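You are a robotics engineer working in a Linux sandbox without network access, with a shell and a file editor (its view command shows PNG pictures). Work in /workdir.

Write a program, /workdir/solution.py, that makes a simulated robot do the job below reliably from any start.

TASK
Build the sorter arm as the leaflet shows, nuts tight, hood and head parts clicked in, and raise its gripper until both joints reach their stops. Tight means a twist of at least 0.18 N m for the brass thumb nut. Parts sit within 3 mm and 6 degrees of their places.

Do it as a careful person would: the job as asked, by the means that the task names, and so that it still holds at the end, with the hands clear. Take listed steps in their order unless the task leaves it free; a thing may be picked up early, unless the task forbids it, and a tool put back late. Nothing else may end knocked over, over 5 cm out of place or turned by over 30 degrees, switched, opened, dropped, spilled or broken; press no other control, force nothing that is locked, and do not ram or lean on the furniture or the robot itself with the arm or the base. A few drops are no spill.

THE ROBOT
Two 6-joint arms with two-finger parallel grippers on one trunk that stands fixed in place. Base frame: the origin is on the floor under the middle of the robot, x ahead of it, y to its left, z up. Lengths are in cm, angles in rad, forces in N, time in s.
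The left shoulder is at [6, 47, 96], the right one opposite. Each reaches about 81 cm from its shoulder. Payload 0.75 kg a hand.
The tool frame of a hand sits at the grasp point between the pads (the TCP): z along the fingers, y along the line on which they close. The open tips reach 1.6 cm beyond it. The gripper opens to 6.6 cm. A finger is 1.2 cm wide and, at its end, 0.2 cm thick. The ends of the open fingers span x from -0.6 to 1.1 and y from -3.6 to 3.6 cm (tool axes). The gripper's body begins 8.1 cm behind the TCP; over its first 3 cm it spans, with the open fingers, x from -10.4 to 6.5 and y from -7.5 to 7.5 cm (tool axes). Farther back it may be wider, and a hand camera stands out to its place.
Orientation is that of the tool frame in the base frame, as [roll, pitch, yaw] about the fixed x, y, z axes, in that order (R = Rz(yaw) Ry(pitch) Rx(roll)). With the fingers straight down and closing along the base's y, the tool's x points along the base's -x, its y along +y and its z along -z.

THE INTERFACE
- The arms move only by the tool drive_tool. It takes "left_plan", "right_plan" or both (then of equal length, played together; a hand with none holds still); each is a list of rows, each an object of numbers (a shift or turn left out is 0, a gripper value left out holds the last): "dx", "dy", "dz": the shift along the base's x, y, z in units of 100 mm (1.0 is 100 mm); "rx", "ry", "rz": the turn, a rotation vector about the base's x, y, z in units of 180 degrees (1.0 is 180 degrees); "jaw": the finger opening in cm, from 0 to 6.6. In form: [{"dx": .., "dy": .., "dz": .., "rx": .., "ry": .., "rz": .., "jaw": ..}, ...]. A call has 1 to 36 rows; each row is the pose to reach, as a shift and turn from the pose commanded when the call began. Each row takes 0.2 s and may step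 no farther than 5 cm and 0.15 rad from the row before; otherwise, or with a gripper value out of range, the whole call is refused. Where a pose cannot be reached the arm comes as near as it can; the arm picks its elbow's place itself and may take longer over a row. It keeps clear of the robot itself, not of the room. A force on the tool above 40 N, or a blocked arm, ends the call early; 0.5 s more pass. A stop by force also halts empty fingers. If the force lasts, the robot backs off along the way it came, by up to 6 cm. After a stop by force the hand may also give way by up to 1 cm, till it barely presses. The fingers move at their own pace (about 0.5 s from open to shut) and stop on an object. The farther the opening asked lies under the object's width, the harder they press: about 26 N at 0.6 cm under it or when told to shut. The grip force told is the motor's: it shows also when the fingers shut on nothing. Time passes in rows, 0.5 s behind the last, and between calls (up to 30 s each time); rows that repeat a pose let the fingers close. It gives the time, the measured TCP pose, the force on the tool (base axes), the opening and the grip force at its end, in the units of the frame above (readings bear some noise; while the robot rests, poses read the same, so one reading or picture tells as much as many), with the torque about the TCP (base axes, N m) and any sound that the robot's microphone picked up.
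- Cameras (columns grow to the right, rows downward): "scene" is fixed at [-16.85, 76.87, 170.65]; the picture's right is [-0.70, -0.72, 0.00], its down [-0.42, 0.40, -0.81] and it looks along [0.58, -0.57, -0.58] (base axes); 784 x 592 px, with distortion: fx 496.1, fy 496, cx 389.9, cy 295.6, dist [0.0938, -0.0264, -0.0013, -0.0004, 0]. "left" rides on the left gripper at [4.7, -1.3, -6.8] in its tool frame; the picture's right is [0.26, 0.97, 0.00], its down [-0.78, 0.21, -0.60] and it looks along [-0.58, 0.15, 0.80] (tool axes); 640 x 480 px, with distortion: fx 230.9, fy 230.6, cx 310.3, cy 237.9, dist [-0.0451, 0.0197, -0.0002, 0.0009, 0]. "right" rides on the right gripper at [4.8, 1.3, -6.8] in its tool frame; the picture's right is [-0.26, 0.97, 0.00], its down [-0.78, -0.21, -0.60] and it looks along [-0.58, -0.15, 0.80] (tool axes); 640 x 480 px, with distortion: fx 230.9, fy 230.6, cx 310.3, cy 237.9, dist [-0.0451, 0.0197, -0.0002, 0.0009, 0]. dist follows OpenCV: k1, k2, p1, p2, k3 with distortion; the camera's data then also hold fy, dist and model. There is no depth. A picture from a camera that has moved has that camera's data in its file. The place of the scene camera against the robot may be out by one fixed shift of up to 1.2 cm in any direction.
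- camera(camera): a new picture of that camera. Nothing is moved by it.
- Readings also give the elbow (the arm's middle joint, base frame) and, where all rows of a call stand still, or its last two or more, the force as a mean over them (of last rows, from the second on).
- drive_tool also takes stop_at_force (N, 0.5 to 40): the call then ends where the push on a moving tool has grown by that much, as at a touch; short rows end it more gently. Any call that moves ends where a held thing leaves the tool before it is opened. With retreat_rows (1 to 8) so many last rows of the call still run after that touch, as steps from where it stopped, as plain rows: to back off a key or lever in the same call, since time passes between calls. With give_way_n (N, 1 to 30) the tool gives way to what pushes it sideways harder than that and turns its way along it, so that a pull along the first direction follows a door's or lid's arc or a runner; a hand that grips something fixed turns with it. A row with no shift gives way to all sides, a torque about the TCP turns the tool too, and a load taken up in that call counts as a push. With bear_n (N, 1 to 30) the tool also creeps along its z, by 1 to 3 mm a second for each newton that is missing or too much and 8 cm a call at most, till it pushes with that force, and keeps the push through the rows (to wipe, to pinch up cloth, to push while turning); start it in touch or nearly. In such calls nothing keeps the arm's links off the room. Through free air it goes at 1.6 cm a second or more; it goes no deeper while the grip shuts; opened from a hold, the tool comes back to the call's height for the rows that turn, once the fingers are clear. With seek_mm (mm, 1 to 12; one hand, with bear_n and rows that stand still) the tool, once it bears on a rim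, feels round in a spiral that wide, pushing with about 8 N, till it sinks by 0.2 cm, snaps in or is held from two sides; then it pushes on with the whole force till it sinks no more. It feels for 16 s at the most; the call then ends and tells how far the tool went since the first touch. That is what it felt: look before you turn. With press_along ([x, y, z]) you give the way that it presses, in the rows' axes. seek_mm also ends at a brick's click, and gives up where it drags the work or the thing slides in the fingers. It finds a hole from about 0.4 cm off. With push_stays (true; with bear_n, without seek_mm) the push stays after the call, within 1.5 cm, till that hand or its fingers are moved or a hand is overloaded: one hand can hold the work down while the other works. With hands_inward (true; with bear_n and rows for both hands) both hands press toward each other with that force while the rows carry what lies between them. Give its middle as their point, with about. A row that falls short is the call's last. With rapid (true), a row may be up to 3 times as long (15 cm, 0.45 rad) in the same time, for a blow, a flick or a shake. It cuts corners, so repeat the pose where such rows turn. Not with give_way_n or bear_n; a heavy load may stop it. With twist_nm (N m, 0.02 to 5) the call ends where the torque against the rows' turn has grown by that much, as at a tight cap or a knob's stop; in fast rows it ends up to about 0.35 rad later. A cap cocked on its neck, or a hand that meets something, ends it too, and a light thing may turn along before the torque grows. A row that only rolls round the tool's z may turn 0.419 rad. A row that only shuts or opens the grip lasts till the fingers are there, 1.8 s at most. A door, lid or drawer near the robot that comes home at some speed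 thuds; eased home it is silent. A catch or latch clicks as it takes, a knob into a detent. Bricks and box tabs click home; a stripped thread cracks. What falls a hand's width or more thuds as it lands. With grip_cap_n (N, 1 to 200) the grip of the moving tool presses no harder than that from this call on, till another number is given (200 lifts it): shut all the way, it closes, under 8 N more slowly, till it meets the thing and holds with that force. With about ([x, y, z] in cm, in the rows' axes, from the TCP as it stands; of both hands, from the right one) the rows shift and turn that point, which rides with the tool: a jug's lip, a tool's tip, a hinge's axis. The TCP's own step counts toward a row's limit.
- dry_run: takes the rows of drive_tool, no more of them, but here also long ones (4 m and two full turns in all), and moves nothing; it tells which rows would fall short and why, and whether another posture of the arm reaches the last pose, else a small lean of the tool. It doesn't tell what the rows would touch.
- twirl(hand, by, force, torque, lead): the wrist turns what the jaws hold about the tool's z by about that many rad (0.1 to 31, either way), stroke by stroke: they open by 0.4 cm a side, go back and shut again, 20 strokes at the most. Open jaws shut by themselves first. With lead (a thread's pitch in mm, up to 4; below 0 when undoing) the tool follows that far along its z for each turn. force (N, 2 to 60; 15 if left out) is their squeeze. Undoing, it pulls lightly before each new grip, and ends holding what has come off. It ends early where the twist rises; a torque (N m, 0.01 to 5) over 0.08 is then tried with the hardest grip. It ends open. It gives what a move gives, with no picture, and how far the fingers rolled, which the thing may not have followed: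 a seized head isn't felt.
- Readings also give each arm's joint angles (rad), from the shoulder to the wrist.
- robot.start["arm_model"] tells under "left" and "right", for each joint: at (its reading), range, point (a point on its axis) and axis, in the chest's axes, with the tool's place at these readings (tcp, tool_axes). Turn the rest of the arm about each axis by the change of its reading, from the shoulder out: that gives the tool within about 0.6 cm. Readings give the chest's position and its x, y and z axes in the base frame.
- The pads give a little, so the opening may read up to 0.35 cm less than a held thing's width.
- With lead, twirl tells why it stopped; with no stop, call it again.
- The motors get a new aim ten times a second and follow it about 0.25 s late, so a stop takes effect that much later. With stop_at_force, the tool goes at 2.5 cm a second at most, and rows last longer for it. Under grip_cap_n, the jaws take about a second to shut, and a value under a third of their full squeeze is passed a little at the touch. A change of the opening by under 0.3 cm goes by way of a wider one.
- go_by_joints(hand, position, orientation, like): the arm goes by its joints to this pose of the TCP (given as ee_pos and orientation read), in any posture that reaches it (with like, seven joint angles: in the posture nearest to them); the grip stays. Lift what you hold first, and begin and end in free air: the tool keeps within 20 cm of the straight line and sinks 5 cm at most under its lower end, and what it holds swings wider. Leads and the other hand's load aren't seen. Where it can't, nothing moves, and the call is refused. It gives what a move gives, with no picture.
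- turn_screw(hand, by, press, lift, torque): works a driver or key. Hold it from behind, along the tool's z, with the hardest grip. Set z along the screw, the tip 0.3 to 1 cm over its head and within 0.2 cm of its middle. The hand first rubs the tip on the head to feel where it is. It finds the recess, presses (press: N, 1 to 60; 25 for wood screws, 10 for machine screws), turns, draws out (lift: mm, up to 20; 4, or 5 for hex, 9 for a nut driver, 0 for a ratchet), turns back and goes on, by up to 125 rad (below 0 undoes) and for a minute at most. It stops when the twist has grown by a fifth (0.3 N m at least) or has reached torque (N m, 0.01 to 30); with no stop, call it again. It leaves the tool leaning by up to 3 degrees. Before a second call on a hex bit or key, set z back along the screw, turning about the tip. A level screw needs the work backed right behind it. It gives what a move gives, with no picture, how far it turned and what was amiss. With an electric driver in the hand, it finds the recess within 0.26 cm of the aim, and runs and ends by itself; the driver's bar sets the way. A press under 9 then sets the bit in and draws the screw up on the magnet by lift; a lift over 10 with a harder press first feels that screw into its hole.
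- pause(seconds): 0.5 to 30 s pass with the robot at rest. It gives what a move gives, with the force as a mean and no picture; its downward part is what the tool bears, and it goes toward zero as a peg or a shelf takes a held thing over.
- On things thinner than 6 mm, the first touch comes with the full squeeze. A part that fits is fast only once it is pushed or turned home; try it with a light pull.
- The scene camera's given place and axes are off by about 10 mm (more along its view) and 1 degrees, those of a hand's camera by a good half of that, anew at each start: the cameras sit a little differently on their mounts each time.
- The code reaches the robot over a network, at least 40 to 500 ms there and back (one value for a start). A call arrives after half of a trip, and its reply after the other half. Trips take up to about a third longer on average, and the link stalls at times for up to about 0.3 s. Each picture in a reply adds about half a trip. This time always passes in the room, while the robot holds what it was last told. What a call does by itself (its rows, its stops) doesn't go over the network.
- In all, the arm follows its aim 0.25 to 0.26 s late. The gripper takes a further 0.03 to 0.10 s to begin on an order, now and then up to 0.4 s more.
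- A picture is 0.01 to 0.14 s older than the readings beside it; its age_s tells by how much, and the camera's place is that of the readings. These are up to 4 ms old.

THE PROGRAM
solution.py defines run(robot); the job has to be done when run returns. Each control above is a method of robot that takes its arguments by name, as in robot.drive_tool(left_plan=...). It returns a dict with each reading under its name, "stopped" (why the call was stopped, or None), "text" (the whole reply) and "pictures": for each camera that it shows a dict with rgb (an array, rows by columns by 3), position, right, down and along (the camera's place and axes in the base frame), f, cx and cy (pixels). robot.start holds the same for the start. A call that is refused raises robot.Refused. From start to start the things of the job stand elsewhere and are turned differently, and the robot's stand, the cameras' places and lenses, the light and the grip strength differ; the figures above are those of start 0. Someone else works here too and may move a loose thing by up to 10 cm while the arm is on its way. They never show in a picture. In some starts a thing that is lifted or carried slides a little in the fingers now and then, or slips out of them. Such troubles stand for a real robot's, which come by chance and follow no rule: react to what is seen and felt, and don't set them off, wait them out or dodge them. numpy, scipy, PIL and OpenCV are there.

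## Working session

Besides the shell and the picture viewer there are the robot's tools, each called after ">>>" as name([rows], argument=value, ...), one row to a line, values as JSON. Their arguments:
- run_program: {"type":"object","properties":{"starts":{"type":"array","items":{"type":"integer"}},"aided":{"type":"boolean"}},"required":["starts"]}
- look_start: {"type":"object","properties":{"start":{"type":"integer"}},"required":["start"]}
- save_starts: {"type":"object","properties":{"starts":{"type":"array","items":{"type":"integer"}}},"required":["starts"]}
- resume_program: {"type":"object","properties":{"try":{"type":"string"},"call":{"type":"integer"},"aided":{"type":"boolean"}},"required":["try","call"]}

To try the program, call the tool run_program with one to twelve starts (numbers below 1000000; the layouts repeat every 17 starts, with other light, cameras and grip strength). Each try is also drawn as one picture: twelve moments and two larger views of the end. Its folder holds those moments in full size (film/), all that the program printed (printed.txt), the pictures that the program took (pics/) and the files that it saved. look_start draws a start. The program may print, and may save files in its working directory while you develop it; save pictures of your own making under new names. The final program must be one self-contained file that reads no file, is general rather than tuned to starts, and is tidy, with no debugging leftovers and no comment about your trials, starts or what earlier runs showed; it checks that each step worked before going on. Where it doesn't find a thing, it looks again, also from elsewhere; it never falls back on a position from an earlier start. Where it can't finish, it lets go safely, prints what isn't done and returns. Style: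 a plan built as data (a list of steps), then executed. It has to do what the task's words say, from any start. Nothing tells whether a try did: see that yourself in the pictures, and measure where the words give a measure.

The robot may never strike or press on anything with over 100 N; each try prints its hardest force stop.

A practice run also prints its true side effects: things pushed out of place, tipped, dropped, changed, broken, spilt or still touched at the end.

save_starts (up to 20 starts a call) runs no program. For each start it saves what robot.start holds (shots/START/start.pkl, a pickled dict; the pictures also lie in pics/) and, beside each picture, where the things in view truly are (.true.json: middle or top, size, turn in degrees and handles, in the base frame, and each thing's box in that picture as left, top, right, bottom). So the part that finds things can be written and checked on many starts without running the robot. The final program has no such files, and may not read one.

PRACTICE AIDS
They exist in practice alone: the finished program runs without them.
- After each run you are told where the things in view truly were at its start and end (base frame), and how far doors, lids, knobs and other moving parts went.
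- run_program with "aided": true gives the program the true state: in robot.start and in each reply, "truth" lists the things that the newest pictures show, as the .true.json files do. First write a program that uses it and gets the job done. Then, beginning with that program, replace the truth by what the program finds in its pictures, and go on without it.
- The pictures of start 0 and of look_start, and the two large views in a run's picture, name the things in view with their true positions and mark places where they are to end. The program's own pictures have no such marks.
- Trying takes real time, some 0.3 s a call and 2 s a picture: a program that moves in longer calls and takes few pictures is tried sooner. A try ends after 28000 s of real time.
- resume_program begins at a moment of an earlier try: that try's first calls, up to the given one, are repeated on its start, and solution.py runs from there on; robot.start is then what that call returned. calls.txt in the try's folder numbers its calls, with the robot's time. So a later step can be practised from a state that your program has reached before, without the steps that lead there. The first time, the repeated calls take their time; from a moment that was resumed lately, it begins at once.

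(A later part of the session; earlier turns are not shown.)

```bash
cd /workdir; sed -n 1,270p src/h_skills.py
```

```text
# ---------------------------------------------------------------- skills

# Poses to look from: (ahead, aside, heading, lean), for the base from the robot and for the parts from the base.
LOOKOUTS = ((26, 20, 0, 15), (22, 10, 0, 22), (33, 28, -25, 8), (30, 14, 0, 3))
SURVEYS = (((-11, 26, 0, 12), (-1, 44, -90, 0), (-11, 47, 0, 12), (-1, 24, 90, 0)),
           ((-16, 36, 0, 15), (-3, 56, -70, 0), (-5, 32, 0, 0), (-8, 38, 70, 0)),
           ((-18, 22, 0, 10), (-8, 36, -110, 0), (-16, 58, 0, 10), (3, 46, 30, 10)))
OFFSETS = 0.04 * np.array([(x, y, 0) for x in range(-7, 8) for y in range(-7, 8)])
LIGHT_GRIP, TIGHT = 10, 0.3


def stance(arm, place, heading, lean):
    """A pose to look from, as near to that place as the arm reaches."""
    tool = pose(place, rot_z(heading * DEG) @ rot_y(-lean * DEG) @ DOWN)
    for _ in range(60):
        if arm.angles_for(tool) is not None and arm.chain.stretch(tool) < 59:
            return tool
        tool = shifted(tool, unit((arm.chain.shoulder - tool[:3, 3]) * (1, 1, 0)))
    raise Trouble(f'the {arm.side} arm has no pose to look from')


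def squared(grasp, in_hand):
    """The part's pose in the hand once the fingers have centred it and turned it square."""
    frame = pose(axes=rot(np.cross(in_hand[:3, :3] @ grasp.tool[:3, 1], (0, 1, 0)))) @ in_hand
    return shifted(frame, (0, -apply(frame, grasp.tool[:3, 3])[1], 0))


def likeliest_offset(misses):
    """Where a guide most likely lies from its expected place, if a part didn't go in at these offsets."""
    def bell(middle, spread):
        return np.exp(-0.5 * ((OFFSETS[:, :2] - middle) ** 2).sum(1) / spread ** 2)
    return OFFSETS[np.prod([bell(0, 0.15)] + [1 - 0.7 * bell(miss, 0.08) for miss in misses], axis=0).argmax()]


def sits(step, seat):
    """Whether a part with that step from its seat is in it."""
    return norm(step[:2]) < 0.3 and step[2] < 0.45 + seat.entry * seat.threaded and norm(step[3:]) < 6 * DEG


def nearest_turn(kind, frame, like):
    return min(turns_of(kind, frame), key=lambda turn: norm(difference(turn, like)[3:]))


class Worker(Bench):
    def __init__(self, robot):
        super().__init__(robot)
        self.views, self.origin, self.lost_at = [], None, None
        self.base_known = self.base_hidden = False

    # -- getting about

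    def move(self, arm, tool, jaw=None):
        angles = arm.angles_for(tool)
        if angles is None:
            raise Trouble(f'the {arm.side} arm does not reach')
        stopped = arm.follow(Room(self, arm.held).way(arm, angles) if self.base_known else [angles], jaw=jaw)
        if stopped:
            raise Trouble(stopped)

    def park(self, arm):
        home = stance(arm, (26, 40 * arm.sign, 106), 0, 0)
        if norm(difference(arm.tool, home)[:3]) > 6:
            self.move(arm, home)

    def travel(self, arm, tool, jaw=None):
        self.park(self.arms[arm is self.arms[0]])
        self.move(arm, tool, jaw)

    # -- finding things

    def lookout(self, arm, ahead, aside, heading, lean):
        return stance(arm, (ahead, aside * arm.sign + 3, 105), heading * arm.sign, lean)

    def find_base(self):
        """Learns how each camera sits on its hand, and where the base stands."""
        for place in LOOKOUTS:
            for arm in self.arms:
                self.move(arm, self.lookout(arm, *place), WIDE_OPEN)
            self.views = [self.look(arm, wide=True) for arm in self.arms]
            for view in self.views:
                view.arm.mount = inv(fit_mount(view).frame)
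                if self.base_known and self.sight_base(view) or self.search_base(view):
                    self.base_known = True
            if self.base_known:
                return
        raise Trouble('the base is not to be seen')

    def can_look_from(self, arm, tool):
        return Room(self, arm.held).spare(arm, arm.angles_for(tool)) > 1.5

    def find_base_again(self):
        for place, arm in itertools.product(LOOKOUTS, self.arms):
            if not arm.held and self.can_look_from(arm, self.lookout(arm, *place)):
                self.travel(arm, self.lookout(arm, *place), WIDE_OPEN)
                view = self.look(arm)
                fit = self.fit_base(view)
                if self.sight_base(view) if fit and fit.score > 0.55 else self.search_base(view):
                    return
        raise Trouble('the base is not to be seen')

    def sweep(self, arm, places):
        """Looks over the desk on that arm's side of the base."""
        views = []
        for ahead, aside, heading, lean in places:
            x, y = self.base.frame[:2, 3]
            self.move(arm, stance(arm, (x + ahead, y + aside * arm.sign, 100), heading * arm.sign, lean), WIDE_OPEN)
            views.append(self.look(arm, wide=True))
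            self.sight_base(views[-1])
        return views

    def survey(self):
        for places in SURVEYS[:2]:
            if self.missing():
                self.views += [view for arm in self.arms for view in self.sweep(arm, places)]
                self.take_stock(self.views)
                note('stock', len(self.parts), *[p.kind.name for p in self.parts if check_truth(self, p) > 1.5])  # dev

    def search_seat(self, seat):
        """Looks whether a part that was lost lies in its seat."""
        kind = KINDS[seat.kind]
        for landing in landings(self, Room(self), seat, self.arms, grasps_of(kind))[:1]:
            arm, part = landing.arm, Thing(kind.solid, self.base.frame @ seat.frame, kind)
            self.parts.append(part)
            self.travel(arm, raised(part.frame @ landing.cant @ landing.grasp.tool, seat.entry + HOVER), landing.grasp.wide)
            view = self.look(arm)
            self.sight_base(view)
            fit = self.sight_part(view, part, 1.2)
            note(' in seat?', fit and fit.merit, self.offset_of(part, seat), true_error(self, part, seat.frame))  # dev
            if not fit or fit.merit < 0.45:
                self.parts.remove(part)
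            elif sits(self.offset_of(part, seat), seat):
                self.register(part, seat)

    def search(self, seat):
        """Looks for a missing part, first where it was lost."""
        kind, lost_at, self.lost_at = KINDS[seat.kind], self.lost_at, None
        if lost_at is not None and norm((lost_at - apply(self.base.frame, seat.place))[:2]) < 6:
            self.search_seat(seat)
        arms = self.arms[::-1] if lost_at is not None and lost_at[1] < self.base.frame[1, 3] else self.arms
        views = {arm: [] for arm in arms}
        for places, arm in itertools.product(SURVEYS, arms):
            if kind in self.missing():
                self.park(self.arms[arm is self.arms[0]])
                views[arm] += self.sweep(arm, places)
                for part in [part for part in self.parts if not part.seat]:
                    if self.weigh(views[arm], part.kind, part.frame, [self.base])[0] < 0.25:
                        self.parts.remove(part)
                self.take_stock(views[arm], 28)
                note('stock', len(self.parts), *[p.kind.name for p in self.parts if check_truth(self, p) > 1.5])  # dev
        if not self.loose(kind) and not self.part_in(seat):
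            raise Trouble(f'the {kind.name} is not to be seen')

    def lose(self, part, trouble):
        self.parts.remove(part)
        self.lost_at = part.frame[:3, 3]
        self.renew_landmarks()
        raise Trouble(f'the {part.kind.name} {trouble}')

    def close_look(self, arm, part, slack):
        view = self.look(arm)
        fit = self.sight_part(view, part, slack)
        if not fit:
            self.mistakes.append((part.kind, part.frame[:3, 3]))
            self.lose(part, 'is not where it was')
        return view, fit

    # -- taking and placing

    def pick(self, part, leg):
        arm, grasp = leg.arm, leg.grasp
        part.frame = leg.frame
        self.travel(arm, raised(part.frame @ grasp.tool, PICK_HOVER), grasp.wide)
        self.close_look(arm, part, 1.2)
        if tilt_of(inv(leg.frame) @ part.frame) > 10 * DEG and part.surprises < 2:
            part.surprises += 1
            raise Trouble(f'the {part.kind.name} lies tilted')
        arm.glide(raised(part.frame @ grasp.tool, PICK_HOVER - 1.5), raised(part.frame @ grasp.tool, 1.8))
        view, fit = self.close_look(arm, part, 0.4)
        self.check_turn(view, part, fit)
        for _ in range(3):
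            goal = part.frame @ grasp.tool
            arm.settle(raised(goal, 1.5), 0.12, 2)
            arm.glide(goal, free=False)
            view, fit = self.close_look(arm, part, 0.25)
            error = difference(inv(part.frame @ grasp.tool) @ arm.tool, np.eye(4))
            note(' at', fit.merit, error)  # dev
            if (np.abs(error) < (0.2, 0.3, 0.2, 0.06, 0.06, 0.08)).all():
                break
        self.check_turn(view, part, fit)
        arm.grip(0.0)
        if not -0.45 < arm.gap - grasp.width < grasp.play:
            note(' gap', arm.gap - grasp.width)  # dev
            arm.grip(grasp.wide)
            self.setbacks.append((arm, grasp.tool[:3, 1]))
            raise Trouble(f'the fingers did not close on the {part.kind.name}')
        arm.hold(part, grasp, squared(grasp, inv(arm.tool) @ part.frame))
        self.origin = part.frame
        arm.rise(PICK_HOVER)
        self.check_hold(arm)
        fit = self.sight_held(self.look(arm))
        note(' held', fit.merit, fit.step, arm.gap - grasp.width)  # dev

    def check_hold(self, arm):
        part = arm.held
        if part and arm.gap < arm.grasp.width - 0.7:
            part.frame, arm.held = arm.tool @ arm.in_hand, None
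            self.lose(part, 'slipped out of the fingers')

    def sight_work(self, arm, target, touching=False):
        """Looks at the base and the held part; gives the part's step from its target in the base's frame."""
        self.check_hold(arm)
        view = self.look(arm)
        base = self.fit_base(view) if touching else self.sight_base(view)
        if not (base or touching or self.base_hidden):
            self.base_hidden = True
            raise Trouble('the base is not where it was')
        held = self.sight_held(view)
        frame = view.eye @ base.frame if touching and base and base.score > 0.45 else self.base.frame
        error = difference(inv(frame) @ arm.held.frame, target)
        note('  touch' if touching else '  see', base and base.score, held.merit, error, true_error(self, arm.held, target), f'F{arm.force[2]:.0f}')  # dev
        return error

    def tool_for(self, arm, target, height=0.0):
        return raised(self.base.frame @ target @ inv(arm.in_hand), height)

    def align(self, arm, target, height):
        for _ in range(3):
            arm.settle(self.tool_for(arm, target, height))
            before = self.tool_for(arm, target)
            self.sight_work(arm, target)
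            if norm(difference(self.tool_for(arm, target), before) * (1, 1, 0.5, 6, 6, 6)) < 0.12:
                break

    def lower(self, arm, target, entry, sunk, play=0.7):
        """Brings the held part down to within play of its target and less than sunk above it, through guides that begin at entry."""
        self.travel(arm, self.tool_for(arm, target, entry + HOVER))
        self.sight_work(arm, target)
        clicks, misses = self.clicks, []
        for _ in range(7):
            aim = shifted(target, likeliest_offset(misses) * min(1.0, play / 0.4))
            self.align(arm, aim, entry + 0.6)
            arm.touch_down(self.tool_for(arm, aim, entry - 0.4), entry + 0.6)
            error = self.sight_work(arm, target, touching=True)
            if self.clicks > clicks or error[2] < sunk and norm(error[:2]) < play:
                return
            misses.append(error[:2])
            arm.relax()
            if self.clicks > clicks:
                return
        self.setbacks.append((arm, arm.grasp.tool[:3, 1]))
        raise Trouble(f'the {arm.held.kind.name} does not go into its place')

    def let_go(self, arm):
        arm.relax()
        arm.held.frame = arm.tool @ arm.in_hand
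        arm.grip(max(arm.gap, arm.grasp.width) + 0.6)
        arm.held = None
        if arm.rise(3.0):
            arm.rise(2.0)

    def put_back(self, arm):
        """Sets the held part down where it was picked up."""
        goal = self.origin @ inv(arm.in_hand)
        self.travel(arm, raised(goal, 2.0))
        self.check_hold(arm)
        arm.touch_down(raised(goal, 0.2), 1.2)
        self.let_go(arm)
```

```bash
cd /workdir; sed -n 271,520p src/h_skills.py; cat src/i_main.py
```

```text
    def is_filled(self, seat):
        """Whether a part sits there, once any missing part of that kind has been looked for."""
        if not self.part_in(seat) and KINDS[seat.kind] in self.missing():
            self.search(seat)
        return self.part_in(seat) is not None

    def landings_for(self, arm, seat):
        """The ways into the seat with the part held as it is."""
        return landings(self, Room(self, arm.held, 0.25), seat, [arm], [replace(arm.grasp, tool=inv(arm.in_hand))])

    def fetch(self, seat):
        """Gets a part for the seat into a hand that can put it there, if need be by way of a rest on the base."""
        kind = KINDS[seat.kind]
        for arm in self.arms:
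            if arm.held:
                if self.landings_for(arm, seat) and len(self.setbacks) < 2:
                    return self.landings_for(arm, seat)[0]
                self.put_back(arm)
        parts = self.loose(kind)
        for _ in range(3):
            legs = [(plan_leg(self, part, seat), part) for part in parts]
            leg, part = best_of([(leg.cost, leg, part) for leg, part in legs], f'no hand can take the {kind.name}')
            note(seat.kind, leg.arm.side, describe(leg.grasp), leg.cost, 'relay' * (leg.rest is not None))  # dev
            self.pick(part, leg)
            if leg.rest is not None:
                self.lower(leg.arm, inv(self.base.frame) @ leg.rest, 0.5, 0.3)
                self.let_go(leg.arm)
            elif self.landings_for(leg.arm, seat):
                return self.landings_for(leg.arm, seat)[0]
            else:
                self.setbacks.append((leg.arm, leg.grasp.tool[:3, 1]))
                self.put_back(leg.arm)
            parts = [part]
        raise Trouble(f'no hand can bring the {kind.name} to its place')

    def offset_of(self, part, seat):
        return difference(nearest_turn(part.kind, inv(self.base.frame) @ part.frame, seat.frame), seat.frame)

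    def inspect(self, arm, part, seat):
        """Looks at a part that is on the base; gives its step from the seat, or None if it isn't seen there."""
        view = self.look(arm)
        self.sight_base(view)
        fit = self.sight_part(view, part, 0.3)
        note(' done', fit and fit.merit, self.offset_of(part, seat), true_error(self, part, seat.frame))  # dev
        return fit and self.offset_of(part, seat)

    def register(self, part, seat):
        """Notes the part as being in its seat, where its guides leave it little play."""
        play = np.array([0.1, 0.1, 0, 0, 0, 0.02])
        step = np.clip(self.offset_of(part, seat), -play, play + (0, 0, seat.entry * seat.threaded, 0, 0, 0))
        part.frame, part.seat = self.base.frame @ nudged(seat.frame, step), seat
        self.renew_landmarks()

    def put(self, seat):
        if self.is_filled(seat):
            return
        landing = self.fetch(seat)
        arm, part = landing.arm, landing.arm.held
        mark('held')  # dev
        clicks = self.clicks + 1
        self.lower(arm, seat.frame @ landing.cant, seat.entry, seat.sunk)
        if seat.clicks and not tilt_of(landing.cant):
            self.push_home(arm, self.tool_for(arm, seat.frame), clicks)
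        self.let_go(arm)
        part.frame = self.base.frame @ seat.frame
        step = self.inspect(arm, part, seat)
        if step is None:
            self.lose(part, 'is not seen in its place')
        if not sits(step, seat):
            raise Trouble(f'the {seat.kind} does not sit in its place')
        self.register(part, seat)

    # -- fastening

    def push_home(self, arm, goal, clicks):
        """Pushes on beneath the goal, ever harder, till so many parts have clicked in."""
        for depth in np.arange(0.4, 3.3, 0.4):
            if self.clicks >= clicks or arm.force[2] > 28 or arm.glide(raised(goal, -depth), pace=0.6, free=False):
                break
            note('  push', depth, arm.force, difference(arm.tool, goal))  # dev

    def click(self, seat):
        """Presses on the part, and then on those before it, till each of them has been heard to click in."""
        parts = [part for part in self.parts if part.seat and part.seat.clicks]
        for part in sorted(parts, key=lambda part: norm(np.subtract(part.seat.place, seat.place))):
            if self.clicks < len(parts):
                arm, goal = plan_press(self, part)
                note('press', part.kind.name, arm.side, tilt_of(goal @ pose(axes=DOWN)) / DEG)  # dev
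                self.travel(arm, raised(goal, 2.5), 0.0)
                self.sight_base(self.look(arm))
                arm, goal = plan_press(self, part)
                arm.settle(raised(goal, 0.8), 0.15)
                self.push_home(arm, raised(goal, 0.2), self.clicks + 1)
                arm.glide(raised(goal, 2.5))
        if self.clicks < len(parts):
            raise Trouble(f'the {seat.kind} does not click in')

    def start_nut(self, seat):
        """Sets a nut on its stud and turns it, pressing lightly, till it withstands a light pull."""
        if self.is_filled(seat):
            return
        arm = self.fetch(seat).arm
        nut, top = arm.held, raised(seat.frame, seat.entry - 0.1)
        mark('held')  # dev
        self.lower(arm, top, 0.1, 0.25, 0.19)
        say(self, arm, 'on', seat)  # dev
        while arm.rolled < STROKE - 0.3 and apply(inv(self.base.frame @ seat.frame) @ arm.tool, NUT_HOLD)[2] > 0.85:
            stopped = arm.roll(min(STROKE / 2, STROKE - arm.rolled), twist_nm=0.15)
            say(self, arm, 'first', seat)  # dev
            if stopped:
                break
        self.check_hold(arm)
        arm.hold(nut, arm.grasp, inv(arm.tool) @ self.base.frame @ top)
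        self.sight_work(arm, top, touching=True)
        arm.relax()
        say(self, arm, 'relaxed', seat)  # dev
        arm.follow([arm.aloft(raised(arm.tool, 0.6))], 0.6, free=False)
        say(self, arm, 'pulled', seat)  # dev
        step = self.sight_work(arm, top, touching=True)
        if norm(step[:2]) > 0.25 or step[2] > 0.2:
            raise Trouble('the nut does not take the thread')
        self.let_go(arm)
        nut.frame = self.base.frame @ top
        self.register(nut, seat)

    def nut_height(self, arm, nut):
        step = self.inspect(arm, nut, nut.seat)
        if step is None or norm(step[:2]) > 0.5:
            self.lose(nut, 'is not seen on its stud')
        self.register(nut, nut.seat)
        return step[2]

    def tighten(self, seat):
        """Runs the nut down in strokes with a light grip, then draws it tight with a hard one."""
        self.start_nut(seat)
        nut = self.part_in(seat)
        arm, axes = plan_spin(self, nut)
        note('spin', arm.side, tilt_of(pose(axes=axes @ DOWN)) / DEG)  # dev

        def poise():
            return spin_pose(self.base.frame @ seat.frame, axes, self.offset_of(nut, seat)[2])

        def astray():
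            return norm(apply(arm.tool, NUT_HOLD) - apply(poise(), NUT_HOLD))

        self.travel(arm, raised(poise(), 2.0), NUT_OPEN)
        resists = False
        for _ in range(24):
            height = self.nut_height(arm, nut)
            if astray() > 0.2:
                arm.settle(poise(), 0.1)
                arm.relax(arm.aim)
            if resists and height < 0.2 and self.draw_tight(arm):
                arm.rise(3.0)
                return
            arm.grip(0.0, LIGHT_GRIP)
            say(self, arm, 'shut', seat)  # dev
            resists = False
            while arm.gap > 2.2 and not resists and arm.rolled < STROKE - 0.5 and astray() < 0.45:
                resists = arm.roll(min(STROKE, STROKE - arm.rolled), twist_nm=0.1) is not None or arm.twist > 0.1
                say(self, arm, 'roll', seat)  # dev
            arm.grip(NUT_OPEN)
            if astray() > 0.35:
                arm.rise(1.8)
            arm.roll(-STROKE - arm.rolled)
        raise Trouble('the nut does not get tight')

    def draw_tight(self, arm):
        arm.grip(0.0)
        for _ in range(18):
            if arm.gap < 2.2 or arm.twist > TIGHT or arm.roll(0.03, rest=4):
                break
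            note('  tight', f'{arm.angles[5]:.3f} lag {arm.angles[5] - arm.aim[5]:.3f} tw {arm.twist:.3f}', arm.gap, arm.force)  # dev
        tight = arm.gap > 2.2 and arm.twist > TIGHT
        arm.relax()
        arm.grip(NUT_OPEN)
        return tight

    # -- raising

    def push_to_stops(self, arm, axes, firmness):
        """Pushes on beyond the end of the lift, till the hand has come no farther in so many steps."""
        end, stalls = hook(self.base.frame, axes, np.ones(2), HOOK_BEARING), 0
        for distance in np.arange(0.3, 3.7, 0.3):
            before = arm.tool
            stopped = arm.glide(hook(self.base.frame, axes, np.ones(2), HOOK_BEARING - distance), pace=0.6, free=False)
            stalls = stalls + 1 if norm(difference(arm.tool, before)[:3]) < 0.12 else 0
            self.look(arm)  # dev
            note(' over', distance, arm.force, difference(inv(self.base.frame @ lifted(1)[1]) @ arm.tool, inv(self.base.frame @ lifted(1)[1]) @ end), joints_now())  # dev
            beyond = (self.base.frame @ lifted(1)[1])[:3, 2] @ difference(arm.tool, end)[:3]
            if stopped or beyond > 0.9 or stalls >= firmness and beyond > -0.6:
                break

    def lift_arm(self):
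        """Hooks a finger under the head and lifts it till the stops hold it back."""
        arm, axes = plan_lift(self)
        note('lift', arm.side, axes[:, 2], axes[2, 1])  # dev

        def tool(shares, sink=HOOK_CLEAR):
            return hook(self.base.frame, axes, shares, sink)

        for backing in (BACKED_OFF, pose((0, 0, -4))):
            self.travel(arm, tool(self.shares) @ backing, WIDE_OPEN)
            view = self.look(arm)
            self.sight_base(view)
            self.sight_head(view)
        mark('side')  # dev
        arm.settle(tool(self.shares) @ backing, 0.2, 2)
        if arm.glide(tool(self.shares)):
            self.setbacks.append((arm, axes[:, 2]))
            raise Trouble('the finger does not get under the head')
        self.look(arm)  # dev
        note(' under', arm.force, difference(arm.tool, tool(self.shares)), joints_now())  # dev
        if arm.glide(*(tool(shares, HOOK_BEARING) for shares in lift_path(self.shares, 8)), pace=1.0, free=False):
            self.sight_head(self.look(arm))
        else:
            self.push_to_stops(arm, axes, 2 + len(self.setbacks))
            self.move_joints(np.ones(2))
        arm.relax()
        arm.glide(tool(self.shares), tool(self.shares) @ BACKED_OFF)
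        distance = self.sight_head(self.look(arm))
        if distance is None or distance > 0.6:
            self.setbacks.append((arm, axes[:, 2]))
            raise Trouble('the head is not seen at the top')

    # -- after trouble

    def recover(self):
        """Makes sure of what the hands hold and of where the base is."""
        for arm in self.arms:
            self.check_hold(arm)
        if self.base_known:
            for arm in self.arms:
                view = self.look(arm)
                fit = self.fit_base(view)
                if fit and fit.score > 0.6 and fit.found > 60 and norm(difference(view.eye @ fit.frame, self.base.frame)[:2]) < 0.5:
                    return
            self.find_base_again()

    def stand_clear(self):
        for arm in self.arms:
            if arm.held:
                self.put_back(arm)
        for arm in self.arms:
            self.park(arm)


# ---------------------------------------------------------------- the job

@dataclass(frozen=True)
class Step:
    goal: str
    skill: object
    seat: Seat = None


PLAN = [
    Step('base found', Worker.find_base),
    Step('parts found', Worker.survey),
    Step('turret servo in its pocket', Worker.put, TURRET_POCKET),
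    Step('battery in its bay', Worker.put, BATTERY_BAY),
    *(Step(f'large servo {k} in its cradle', Worker.put, seat) for k, seat in enumerate(CRADLES, 1)),
    *(Step(f'strap {k} on its posts', Worker.put, seat) for k, seat in enumerate(STRAP_POSTS, 1)),
    *(Step(f'thumb nut {k} {goal}', skill, seat) for k, seat in enumerate(STUDS, 1)
      for goal, skill in (('on its stud', Worker.start_nut), ('tight', Worker.tighten))),
    Step('servo board on its pins', Worker.put, BOARD_PINS),
    *(Step(f'{seat.kind} {goal}', skill, seat) for seat in (HOOD_PAD, *HEAD_POCKETS)
      for goal, skill in (('in its place', Worker.put), ('clicked in', Worker.click))),
    Step('arm raised to its stops', Worker.lift_arm),
    Step('hands clear', Worker.stand_clear),
]
ATTEMPTS = 8


def carry_out(worker, step):
    worker.setbacks, worker.base_hidden = [], False
    for attempt in range(ATTEMPTS):
        try:
            if attempt:
                worker.recover()
            step.skill(worker, *[step.seat] if step.seat else [])
            return True
        except (Trouble, worker.robot.Refused) as trouble:
            print(f'{step.goal}: {trouble}')
            note('TROUBLE', step.goal, trouble)  # dev
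            mark('trouble')  # dev
    return False


def run(robot):
    worker = Worker(robot)
    for number, step in enumerate(PLAN):
        if not carry_out(worker, step):
            carry_out(worker, PLAN[-1])
            print('Not done:', ', '.join(step.goal for step in PLAN[number:-1]) or step.goal)
            return
    print('The sorter arm is built and raised.')
```

```bash
cd /workdir; cp -r src src_bak4; cat dev/aid.py dev/log.py dev/full.py dev/l1.py dev/lib.py dev/ed.py; ls dev runs
```

```text
_S = {'robot': None, 'bench': None, 'keep': None, 'step': 0}
_NAMES={'large servo':'large servo','servo strap':'strap','turret servo':'turret servo','servo board':'servo board','battery pack':'battery','brass thumb nut':'thumb nut','board hood':'hood','wrist servo':'wrist servo','wrist camera':'wrist camera','claw gripper':'claw'}
_CENTRE={'large servo':(0,.35,1.25),'strap':(0,0,.3),'thumb nut':(0,0,.7),'turret servo':(0,0,3),'wrist servo':(0,0,1.6),'servo board':(0,0,.8),'battery':(0,0,1),'hood':(0,0,1.5),'wrist camera':(.3,0,2.2),'claw':(2.3,0,1.1)}
def _fmt(a):
    if isinstance(a, np.ndarray):
        if a.shape == (6,): return '[' + ' '.join(f'{v*10:.1f}' for v in a[:3]) + '|' + ' '.join(f'{v/DEG:.1f}' for v in a[3:]) + ']'
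        return '[' + ' '.join(f'{v:.2f}' for v in a.ravel()) + ']'
    if isinstance(a, (float, np.floating)): return f'{a:.2f}'
    return str(a)
def note(*a):
    r = _S['robot']
    with open('notes.txt', 'a') as f: f.write(f'{r.n if r else 0} ' + ' '.join(_fmt(x) for x in a) + '\n')
def keep(tag, view, fit):
    r = _S['robot']
    if r is None or not hasattr(fit, 'agree') or len(fit.agree) != len(fit.outline.points): return
    with open('fits.pkl', 'ab') as f:
        _pk.dump(dict(n=r.n, tag=tag, side=view.arm.side, frame=fit.frame, merit=fit.merit, score=fit.score, points=apply(fit.frame, fit.outline.points).astype('f4'), agree=fit.agree.astype('f4'), telling=fit.outline.telling.astype('i1')), f)
def describe(g):
    x = g.tool[:3, 0]; return f'{math.degrees(math.atan2(x[1], x[0])):.0f}/{math.degrees(math.asin(x[2])):.0f}'
def _truth(name, near):
    r = _S['robot']
    T = [t for t in r.truth if _NAMES.get(t['name']) == name]
    return min(T, key=lambda t: norm(np.array(t['centre']) - near)) if T else None
def check_truth(b, p):
    c = apply(p.frame, _CENTRE[p.kind.name]); T = [t for t in _S['robot'].seen if _NAMES.get(t['name']) == p.kind.name]
    if not T: return 0
    t = min(T, key=lambda t: norm(np.array(t['centre']) - c)); per = 360 / p.kind.folds
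    return norm(np.array(t['centre']) - c) + abs((math.degrees(yaw_of(p.frame)) - t['yaw'] + per / 2) % per - per / 2) / 20
def true_error(b, p, target):
    r = _S['robot']; B = [t for t in r.seen if t['name'] == 'sorter arm base']
    t = _truth(p.kind.name, apply(p.frame, _CENTRE[p.kind.name]))
    if not B or t is None: return ''
    base = pose([*B[-1]['centre'][:2], 75.6], rot_z(B[-1]['yaw'] * DEG))
    e = apply(inv(base), t['centre']) - apply(target, _CENTRE[p.kind.name]); per = 360 / p.kind.folds
    return 'T[' + ' '.join(f'{v*10:.1f}' for v in e) + f"|t{t.get('tilt', 0):.0f} {(t['yaw'] - math.degrees(yaw_of(base @ target)) + per / 2) % per - per / 2:.1f}]"
_SEATS = [TURRET_POCKET, BATTERY_BAY, *CRADLES, *STRAP_POSTS, *STUDS, BOARD_PINS, HOOD_PAD, *HEAD_POCKETS]
_ARM = 'errors gripped in_hand mount aim sense order command bias reading angles gap force twist reply clicks'.split()
def mark(tag):
    b, r = _S['bench'], _S['robot']
    if b is None: return
    d = dict(step=_S['step'], tag=tag, arms=[{**{k: getattr(a, k) for k in _ARM}, 'reply': {k: v for k, v in a.reply.items() if k not in ('pictures', 'truth')}, 'held': b.parts.index(a.held) if a.held else None, 'grasp': a.grasp and grasps_of(a.held.kind).index(a.grasp) if a.held else None} for a in b.arms],
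             state=b.calibration.state, cov=b.calibration.covariance, tints=b.tints, base=b.base.frame, seen=r.seen[-40:] if tag == 'look' else r.seen, truth=r.truth, origin=b.origin, lost_at=b.lost_at, shares=b.shares, known=b.base_known, mistakes=[(k.name, p) for k, p in b.mistakes],
             parts=[{**{k: v for k, v in vars(p).items() if k not in ('solid', 'kind')}, 'kind': p.kind.name, 'seat': _SEATS.index(p.seat) if p.seat else None} for p in b.parts])
    _os.makedirs('ck', exist_ok=True); _pk.dump(d, open(f'ck/{r.n}.pkl' if tag != 'look' else f'ck/{r.n}.look', 'wb'))
    if tag != 'look': note('MARK', _S['step'], tag)
def restore(cls, robot, d):
    start = robot.start
    robot.start = {**start, 'pictures': {s: dict(right=(1, 0, 0), down=(0, 1, 0), along=(0, 0, 1), position=(0, 0, 0)) for s in ('left', 'right')}}
    for s in ('left', 'right'):
        for k, v in (('ee_pos', (30, 0, 100)), ('orientation', (3.1, 0, 3.1)), ('joint angles', [0] * 7), ('finger_gap', 0), ('gripper_force', 0), ('wrist_force', (0, 0, 0)), ('torque', (0, 0, 0))): robot.start.setdefault(f'{s}_{k}', v)
    relax, Arm.relax = Arm.relax, lambda s: None
    b = cls(robot); Arm.relax = relax
    b.parts = []
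    for p in d['parts']:
        t = Thing(KINDS[p['kind']].solid, p['frame'], KINDS[p['kind']]); vars(t).update({k: v for k, v in p.items() if k != 'kind'}); t.seat = None if p.get('seat') is None else _SEATS[p['seat']]; b.parts.append(t)
    for a, s in zip(b.arms, d['arms']):
        a.bias = np.zeros(6); a.clicks = 0; a.gripped = s['in_hand']; vars(a).update(s); a.held = None if s['held'] is None else b.parts[s['held']]; a.grasp = grasps_of(a.held.kind)[s['grasp']] if a.held and s.get('grasp') is not None else None
    b.calibration.state, b.calibration.covariance, b.tints, b.base.frame = d['state'], d['cov'], {k: v if isinstance(v, list) else [v] for k, v in d['tints'].items()}, d['base']
    b.lost_at = d.get('lost_at'); b.shares = d.get('shares', np.zeros(2)); b.base.solid = base_solid(b.shares)
    b.renew_landmarks(); robot.seen = d['seen']; robot.truth = d.get('truth', []); b.origin = d.get('origin'); b.base_known = d.get('known', True); b.mistakes = [(KINDS[k], p) for k, p in d.get('mistakes', [])]; _S['step'] = d['step']
    return b
def begin(cls, robot):
    robot = _S['robot'] = Logged(robot)
    if _RESUME:
        import base64
        d = _pk.loads(base64.b64decode(_RESUME)); b = restore(cls, robot, d); robot.n = _RESUME_AT
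    else: b = cls(robot)
    _S['bench'] = b
    return b
def say(b, arm, tag, seat):
    note('  ' + tag, f'q6 {arm.angles[5]:.2f} tw {arm.twist:.3f} gap {arm.gap:.2f}', arm.force, apply(inv(b.base.frame @ seat.frame) @ arm.tool, (0, 0, 1.2)) * 10)
def joints_now():
    r = _S['robot']
    return ' '.join(f"{t['name'][:4]} {t.get('now', t['centre'])}" for t in r.truth if t['name'] in ('forearm', 'upper arm', 'sorter arm base'))
def execute(robot, plan):
    b = begin(Worker, robot)
    while _S['step'] < len(plan):
        step = plan[_S['step']]
        if not carry_out(b, step):
            note('GAVE UP', step.goal); return
        _S['step'] += 1
        mark('step')
    note('FINISHED')


import pickle as _pk, time as _time, os as _os
class Logged:
    """dev wrapper: records every call"""
    def __init__(s,robot):
        s._r=robot; s.start=robot.start; s.Refused=robot.Refused; s.n=0; s.tag=''; s.truth=[]; s.seen=[]
        s.f=open('log.pkl','wb'); s._put('start',{},robot.start,0)
    def _put(s,name,kw,r,dt):
        d={k:v for k,v in r.items() if k!='pictures'}
        if r.get('truth'):
            s.truth=r['truth']
            for t in r['truth']:
                s.seen=[u for u in s.seen if not (u['name']==t['name'] and (t['name']=='sorter arm base' or norm(np.subtract(u['centre'],t['centre']))<1))][-150:]+[t]
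        if r.get('pictures'):
            d['pictures']={c:{k:v for k,v in p.items() if k!='rgb'} for c,p in r['pictures'].items()}
        _pk.dump(dict(n=s.n,name=name,kw=kw,r=d,dt=dt,tag=s.tag),s.f); s.f.flush()
        if name!='camera' and name!='start':
            extra=r.get('stopped') or ''
            for key in r:
                if not key.startswith(('left','right','chest','stop')) and key not in ('stopped','text','t','truth','pictures'): extra+=f' {key}={r[key]}'
            for line in r.get('text','').split('\n'):
                if line and not line.startswith(('left','right','chest','t:','stopped')) and line.split(':')[0] not in r: extra+=' // '+line
                if 'out of reach' in line: extra+=' // '+line
            if extra: note('   !',extra)
    def __getattr__(s,name):
        fn=getattr(s._r,name)
        def call(**kw):
            t=_time.time(); s.n+=1
            r=fn(**kw); s._put(name,kw,r,_time.time()-t); s.reply=r; return r
        return call


def run(robot):
    execute(robot, PLAN)


def run(robot):
    execute(robot, PLAN[:2] + PLAN[-8:])
import sys,pickle,glob,time,json
sys.path.insert(0,'/workdir/dev')
def _load(*names):
    for n in names:
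        f=glob.glob(f'/workdir/src/{n}_*.py')[0]
        exec(compile(open(f).read(),f,'exec'),globals())
import os
_load(*[n for n in os.environ.get('MODS','abcdefghi') if glob.glob(f'/workdir/src/{n}_*.py')])
from rd import read_log, rgb as withrgb
from sheet import sheet
from plot import panel, grid
np.set_printoptions(precision=2,suppress=True,linewidth=200)
def campose(p):
    u,_,vt=np.linalg.svd(np.array([p['right'],p['down'],p['along']],float).T); return pose(p['position'],u@vt)
def toolpose(r,side): return pose(r[side+'_ee_pos'],Rotation.from_euler('xyz',r[side+'_orientation']).as_matrix())
def overlay(pic,items,k=3,crop=None,pad=25,size=None,raw=None,turn=True):
    """items: (points in the camera frame, colours)"""
    im=np.clip(pic.rgb if raw is None else raw,0,255).astype('u1')
    px=[pic.pixels(ideal_of(p)) for p,c in items]
    if crop is None: crop=(0,0,640,480)
    elif isinstance(crop,str):
        a=px[0] if len(px[0]) else np.array([[320,200]]); lo=a.min(0)-pad;hi=a.max(0)+pad
        if size: m=(lo+hi)/2;h=(hi-lo).max()/2;lo=m-h;hi=m+h
        crop=(*lo,*hi)
    if size: k=size/(crop[2]-crop[0])
    M=np.array([[k,0,-k*crop[0]],[0,k,-k*crop[1]]],float)
    im=cv2.warpAffine(im,M,(int(round((crop[2]-crop[0])*k)),int(round((crop[3]-crop[1])*k))),flags=cv2.INTER_CUBIC)
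    for a,(p,c) in zip(px,items):
        c=np.broadcast_to(c,(len(a),3))
        for q,cc in zip(a,c): cv2.circle(im,(int((q[0]-crop[0])*k*16),int((q[1]-crop[1])*k*16)),int(16*(1.0 if k<3 else 1.3)),tuple(int(v) for v in cc),-1,cv2.LINE_AA,4)
    return im[::-1,::-1].copy() if turn else im
def fitdots(f):
    if not hasattr(f,'agree') or len(f.agree)!=len(f.outline.points): return (np.zeros((0,3)),(0,0,0))
    return (apply(f.frame,f.outline.points),np.where((f.agree>0.2)[:,None],(0,255,0),np.where((f.outline.telling>0)[:,None],(255,0,255),(0,200,255))))
def label(im,t):
    for i,s in enumerate(t.split('\n')):
        cv2.putText(im,s,(3,13+14*i),0,0.45,(0,0,0),3);cv2.putText(im,s,(3,13+14*i),0,0.45,(255,255,0),1)
    return im
def bundle(make,par,free,views,iters=6,reaches=None,psig=0.5,verbose=True):
    """views: dicts pic, frame (solid in the camera), others(callable or list), sig; fits the free parameters and all the frames"""
    names=list(free); p0=np.array([par[n] for n in names])
    for it in range(iters):
        reach=(reaches or [4,4,3,3,2,2,2,2,2,2])[it]
        S=Solid(make(par)); dC=[]
        for n in names:
            q=dict(par);q[n]+=1e-3; dC.append((np.concatenate([np.r_[p[1],p[2]] for p in make(q)])-S.corners)/1e-3)
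        dC=np.array(dC); K=len(names); A=np.eye(K)/psig**2; b=(p0-np.array([par[n] for n in names]))/psig**2; back=[]; rs=[]
        for v in views:
            pic=v['pic']; o=Outline(pic,S,v['frame'],v.get('others',()),2.5)
            if len(o.points)<10: back.append(None); continue
            off,q=o.measure(pic,v['frame'],reach)
            if 'mask' in v: q=q*v['mask'](o)
            P=apply(v['frame'],o.points); al=(ideal_of(P)*o.normal).sum(1); rate=np.c_[o.normal,-al]*(pic.focal/P[:,2:])
            c=P.mean(0); Jv=np.c_[rate,np.cross(P-c,rate)]; e=S.edges[o.edge]
            dP=dC[:,e[:,0]]*(1-o.share)[:,None]+dC[:,e[:,1]]*o.share[:,None]
            Jp=np.einsum('knj,nj->nk',dP,rate@v['frame'][:3,:3])
            w=q/(1+(off/(0.4*reach))**2)**2; rs.append(off[q>0.3])
            H=(Jv.T*w)@Jv+np.diag(1/np.array(v.get('sig',[1,1,1,.1,.1,.1]))**2); B=(Jv.T*w)@Jp; g=(Jv.T*w)@off; Hi=np.linalg.inv(H)
            A+=(Jp.T*w)@Jp-B.T@Hi@B; b+=(Jp.T*w)@off-B.T@Hi@g; back.append((Hi,B,g,c))
        d=np.linalg.solve(A,b)
        for n,x in zip(names,d): par[n]+=x
        for v,k in zip(views,back):
            if k is None: continue
            s=k[0]@(k[2]-k[1]@d); v['frame']=nudged(pose(k[3]),s)@pose(-k[3])@v['frame']
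        if verbose: print('it',it,'median |r|',np.median(abs(np.concatenate(rs))).round(3),len(np.concatenate(rs)))
    sd=np.sqrt(np.diag(np.linalg.inv(A)))
    print('  '.join(f'{n}={par[n]:.2f}'+(f'(~{s:.2f})' if s>0.03 else '') for n,s in zip(names,sd)))
    return par
def joints(r,side): return np.array(r[side+'_joint angles'])[[0,1,3,4,5,6]]
def chain(side): return Chain([6,47 if side=='left' else -47,96],-1 if side=='left' else 1)
def truebase(r):
    b=[t for t in r['truth'] if t['name']=='sorter arm base'][0]
    return pose([*b['centre'][:2],75.6],rot_z(b['yaw']*DEG))
def shots_of(L):
    """yields (entry, side, picture data, last readings)"""
    last=None
    for e in L:
        if 'left_finger_gap' in e['r']: last=e['r']
        if e['name']=='camera':
            s=e['kw']['camera']; yield e,s,withrgb(e['r']['pictures'][s]),last
NAMES={'large servo':'large servo','servo strap':'strap','turret servo':'turret servo','servo board':'servo board','battery pack':'battery','brass thumb nut':'thumb nut','board hood':'hood','wrist servo':'wrist servo','wrist camera':'wrist camera','claw gripper':'claw'}
CENTRE={'large servo':(0,.35,1.25),'strap':(0,0,.3),'thumb nut':(0,0,.7),'turret servo':(0,0,3),'wrist servo':(0,0,1.6),'servo board':(0,0,.8),'battery':(0,0,1),'hood':(0,0,1.5),'wrist camera':(.3,0,2.2),'claw':(2.3,0,1.1)}
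def truth_parts(things):
    return [(NAMES[t['name']],pose(t['centre'],rot_z(t['yaw']*DEG))@pose(-np.array(CENTRE[NAMES[t['name']]])),t.get('tilt',0)) for t in things if t['name'] in NAMES]
def layout(n):
    lay=pickle.load(open('/workdir/dev/layouts.pkl','rb'))
    if n%17 in lay: return lay[n%17]
    out=[]
    for c in ('scene','left','right'):
        for t in json.load(open(f'/workdir/shots/{n%17}/pics/000_{c}.true.json'))['things']:
            if not any(u['name']==t['name'] and norm(np.subtract(u['centre'],t['centre']))<0.5 for u in out): out.append(t)
    return out
class Replay:
    def __init__(s,L): s.start=L[0]['r']; s.next=None
    def camera(s,camera): return s.next
def replay_survey(run):
    L=read_log(run); R=Replay(L); b=Bench(R); views=[]; known=False
    for e in L[1:]:
        if e['name']!='camera':
            for a in b.arms: a.take(e['r'])
            continue
        s=e['kw']['camera']; a=b.arms[s=='right']; withrgb(e['r']['pictures'][s]); R.next=e['r']; v=b.look(a)
        if e['tag']=='first':
            a.mount=inv(fit_mount(v).frame); f=(known and b.sight_base(v)) or b.search_base(v); known=known or bool(f)
        else: f=b.sight_base(v)
        v.fit=f; views.append(v)
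    return b,views
exec(open('/workdir/dev/log.py').read()); exec(open('/workdir/dev/aid.py').read())
def note(*a): print(*[_fmt(x) for x in a])
def mark(*a): pass
def keep(*a): pass
class Dummy:
    def __init__(s): s.start={}; s.truth=[]; s.seen=[]; s.n=0
def load(run,n=None):
    if n is None: n=max(int(os.path.basename(f)[:-4]) for f in glob.glob(f'/workdir/runs/{run}/ck/*.pkl'))
    _S['robot']=r=Dummy(); return restore(Worker,r,pickle.load(open(f'/workdir/runs/{run}/ck/{n}.pkl','rb')))
@functools.lru_cache(None)
def picfiles(run):
    calls=[e['n'] for e in read_log(run) if e['name']=='camera']
    files=sorted(glob.glob(f'/workdir/runs/{run}/pics/*.png'),key=lambda f:int(os.path.basename(f).split('_')[0]))
    files=[f for f in files if not os.path.basename(f).startswith('000')]
    return dict(zip(calls[::-1],files[::-1]))
def picdata(run,n):
    f=picfiles(run)[n]
    d=json.load(open(f[:-4]+'.json')); d['rgb']=cv2.imread(f)[...,::-1].copy(); return d
def read_fits(run):
    out=[]
    with open(f'/workdir/runs/{run}/fits.pkl','rb') as f:
        while True:
            try: out.append(pickle.load(f))
            except (EOFError,pickle.UnpicklingError): return out
def offset(run): return 0
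def at_look(run,n):
    _S['robot']=r=Dummy(); b=restore(Worker,r,pickle.load(open(f'/workdir/runs/{run}/ck/{n}.look','rb'))); r.n=n
    side=picfiles(run)[n].split('_')[-1][:-4]; arm=b.arms[side=='right']
    return b,View(arm,picdata(run,n),np.median(b.tints[side],0) if len(b.tints[side]) else None)
def sub(f,a,b,n=1):
    f='/workdir/'+f if f[0]!='/' else f
    s=open(f).read(); assert a in s,(f,a); open(f,'w').write(s.replace(a,b) if n==0 else s.replace(a,b,n))
def between(f,a,b,new):
    f='/workdir/'+f if f[0]!='/' else f; s=open(f).read(); i=s.index(a); j=s.index(b,i) if b else len(s); open(f,'w').write(s[:i]+new+s[j:])
dev:
aid.py
an1.py
an2.py
an3.py
an4.py
an5.py
an6.py
ba0.py
basefit.pkl
basefit2.pkl
body1.py
calls.py
cams005.pkl
colours.pkl
crops.py
e1.py
e2.py
e3.py
e4.py
e5.py
e6.py
e7.py
e8.py
ed.py
err1.py
err2.py
fing0.py
fing1.py
fing2.py
fing3.py
fitbase.py
fitbase2.py
fitparts.py
fr1.py
fr2.py
fr3.py
full.py
geo.py
he.py
hs.py
l1.py
lag1.py
lag2.py
lag3.py
layouts.pkl
leaf.py
lens.py
lib.py
log.py
m1.py
m2.py
m3.py
m4.py
mklay.py
models0.py
models1.py
mount16.pkl
n1.py
n2.py
pk.py
plot.py
rd.py
replay.py
sb.py
sheet.py
show.py
st1.py
sv.py
t1.py
t10.py
t11.py
t12.py
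t2.py
t3.py
t4.py
t5.py
t6.py
t7.py
t8.py
t9.py
tint1.py
u1.py
u2.py
u3.py
v1.py
v2.py
xl2.py
xlib.py
z1.py
z2.py
z3.py
zoom.py

runs:
002_start1
003_start0
004_start16
005_start16
006_start16
007_start16
007_start4
008_start16
008_start4
009_start17
009_start18
009_start19
009_start20
009_start21
009_start22
009_start23
009_start24
009_start25
010_start16
010_start20
010_start21
011_start16
011_start21
011_start24
012_start16
012_start21
012_start24
013_start16
013_start21
013_start24
014_start16
015_start1
015_start16
015_start5
016_start16
017_start1
017_start11
017_start16
018_start15
019_start1
019_start11
019_start15
019_start16
020_start11
021_start15
022_start100
022_start101
022_start102
022_start103
022_start104
022_start105
022_start106
022_start107
023_start119
023_start121
023_start124
023_start125
023_start134
023_start135
```

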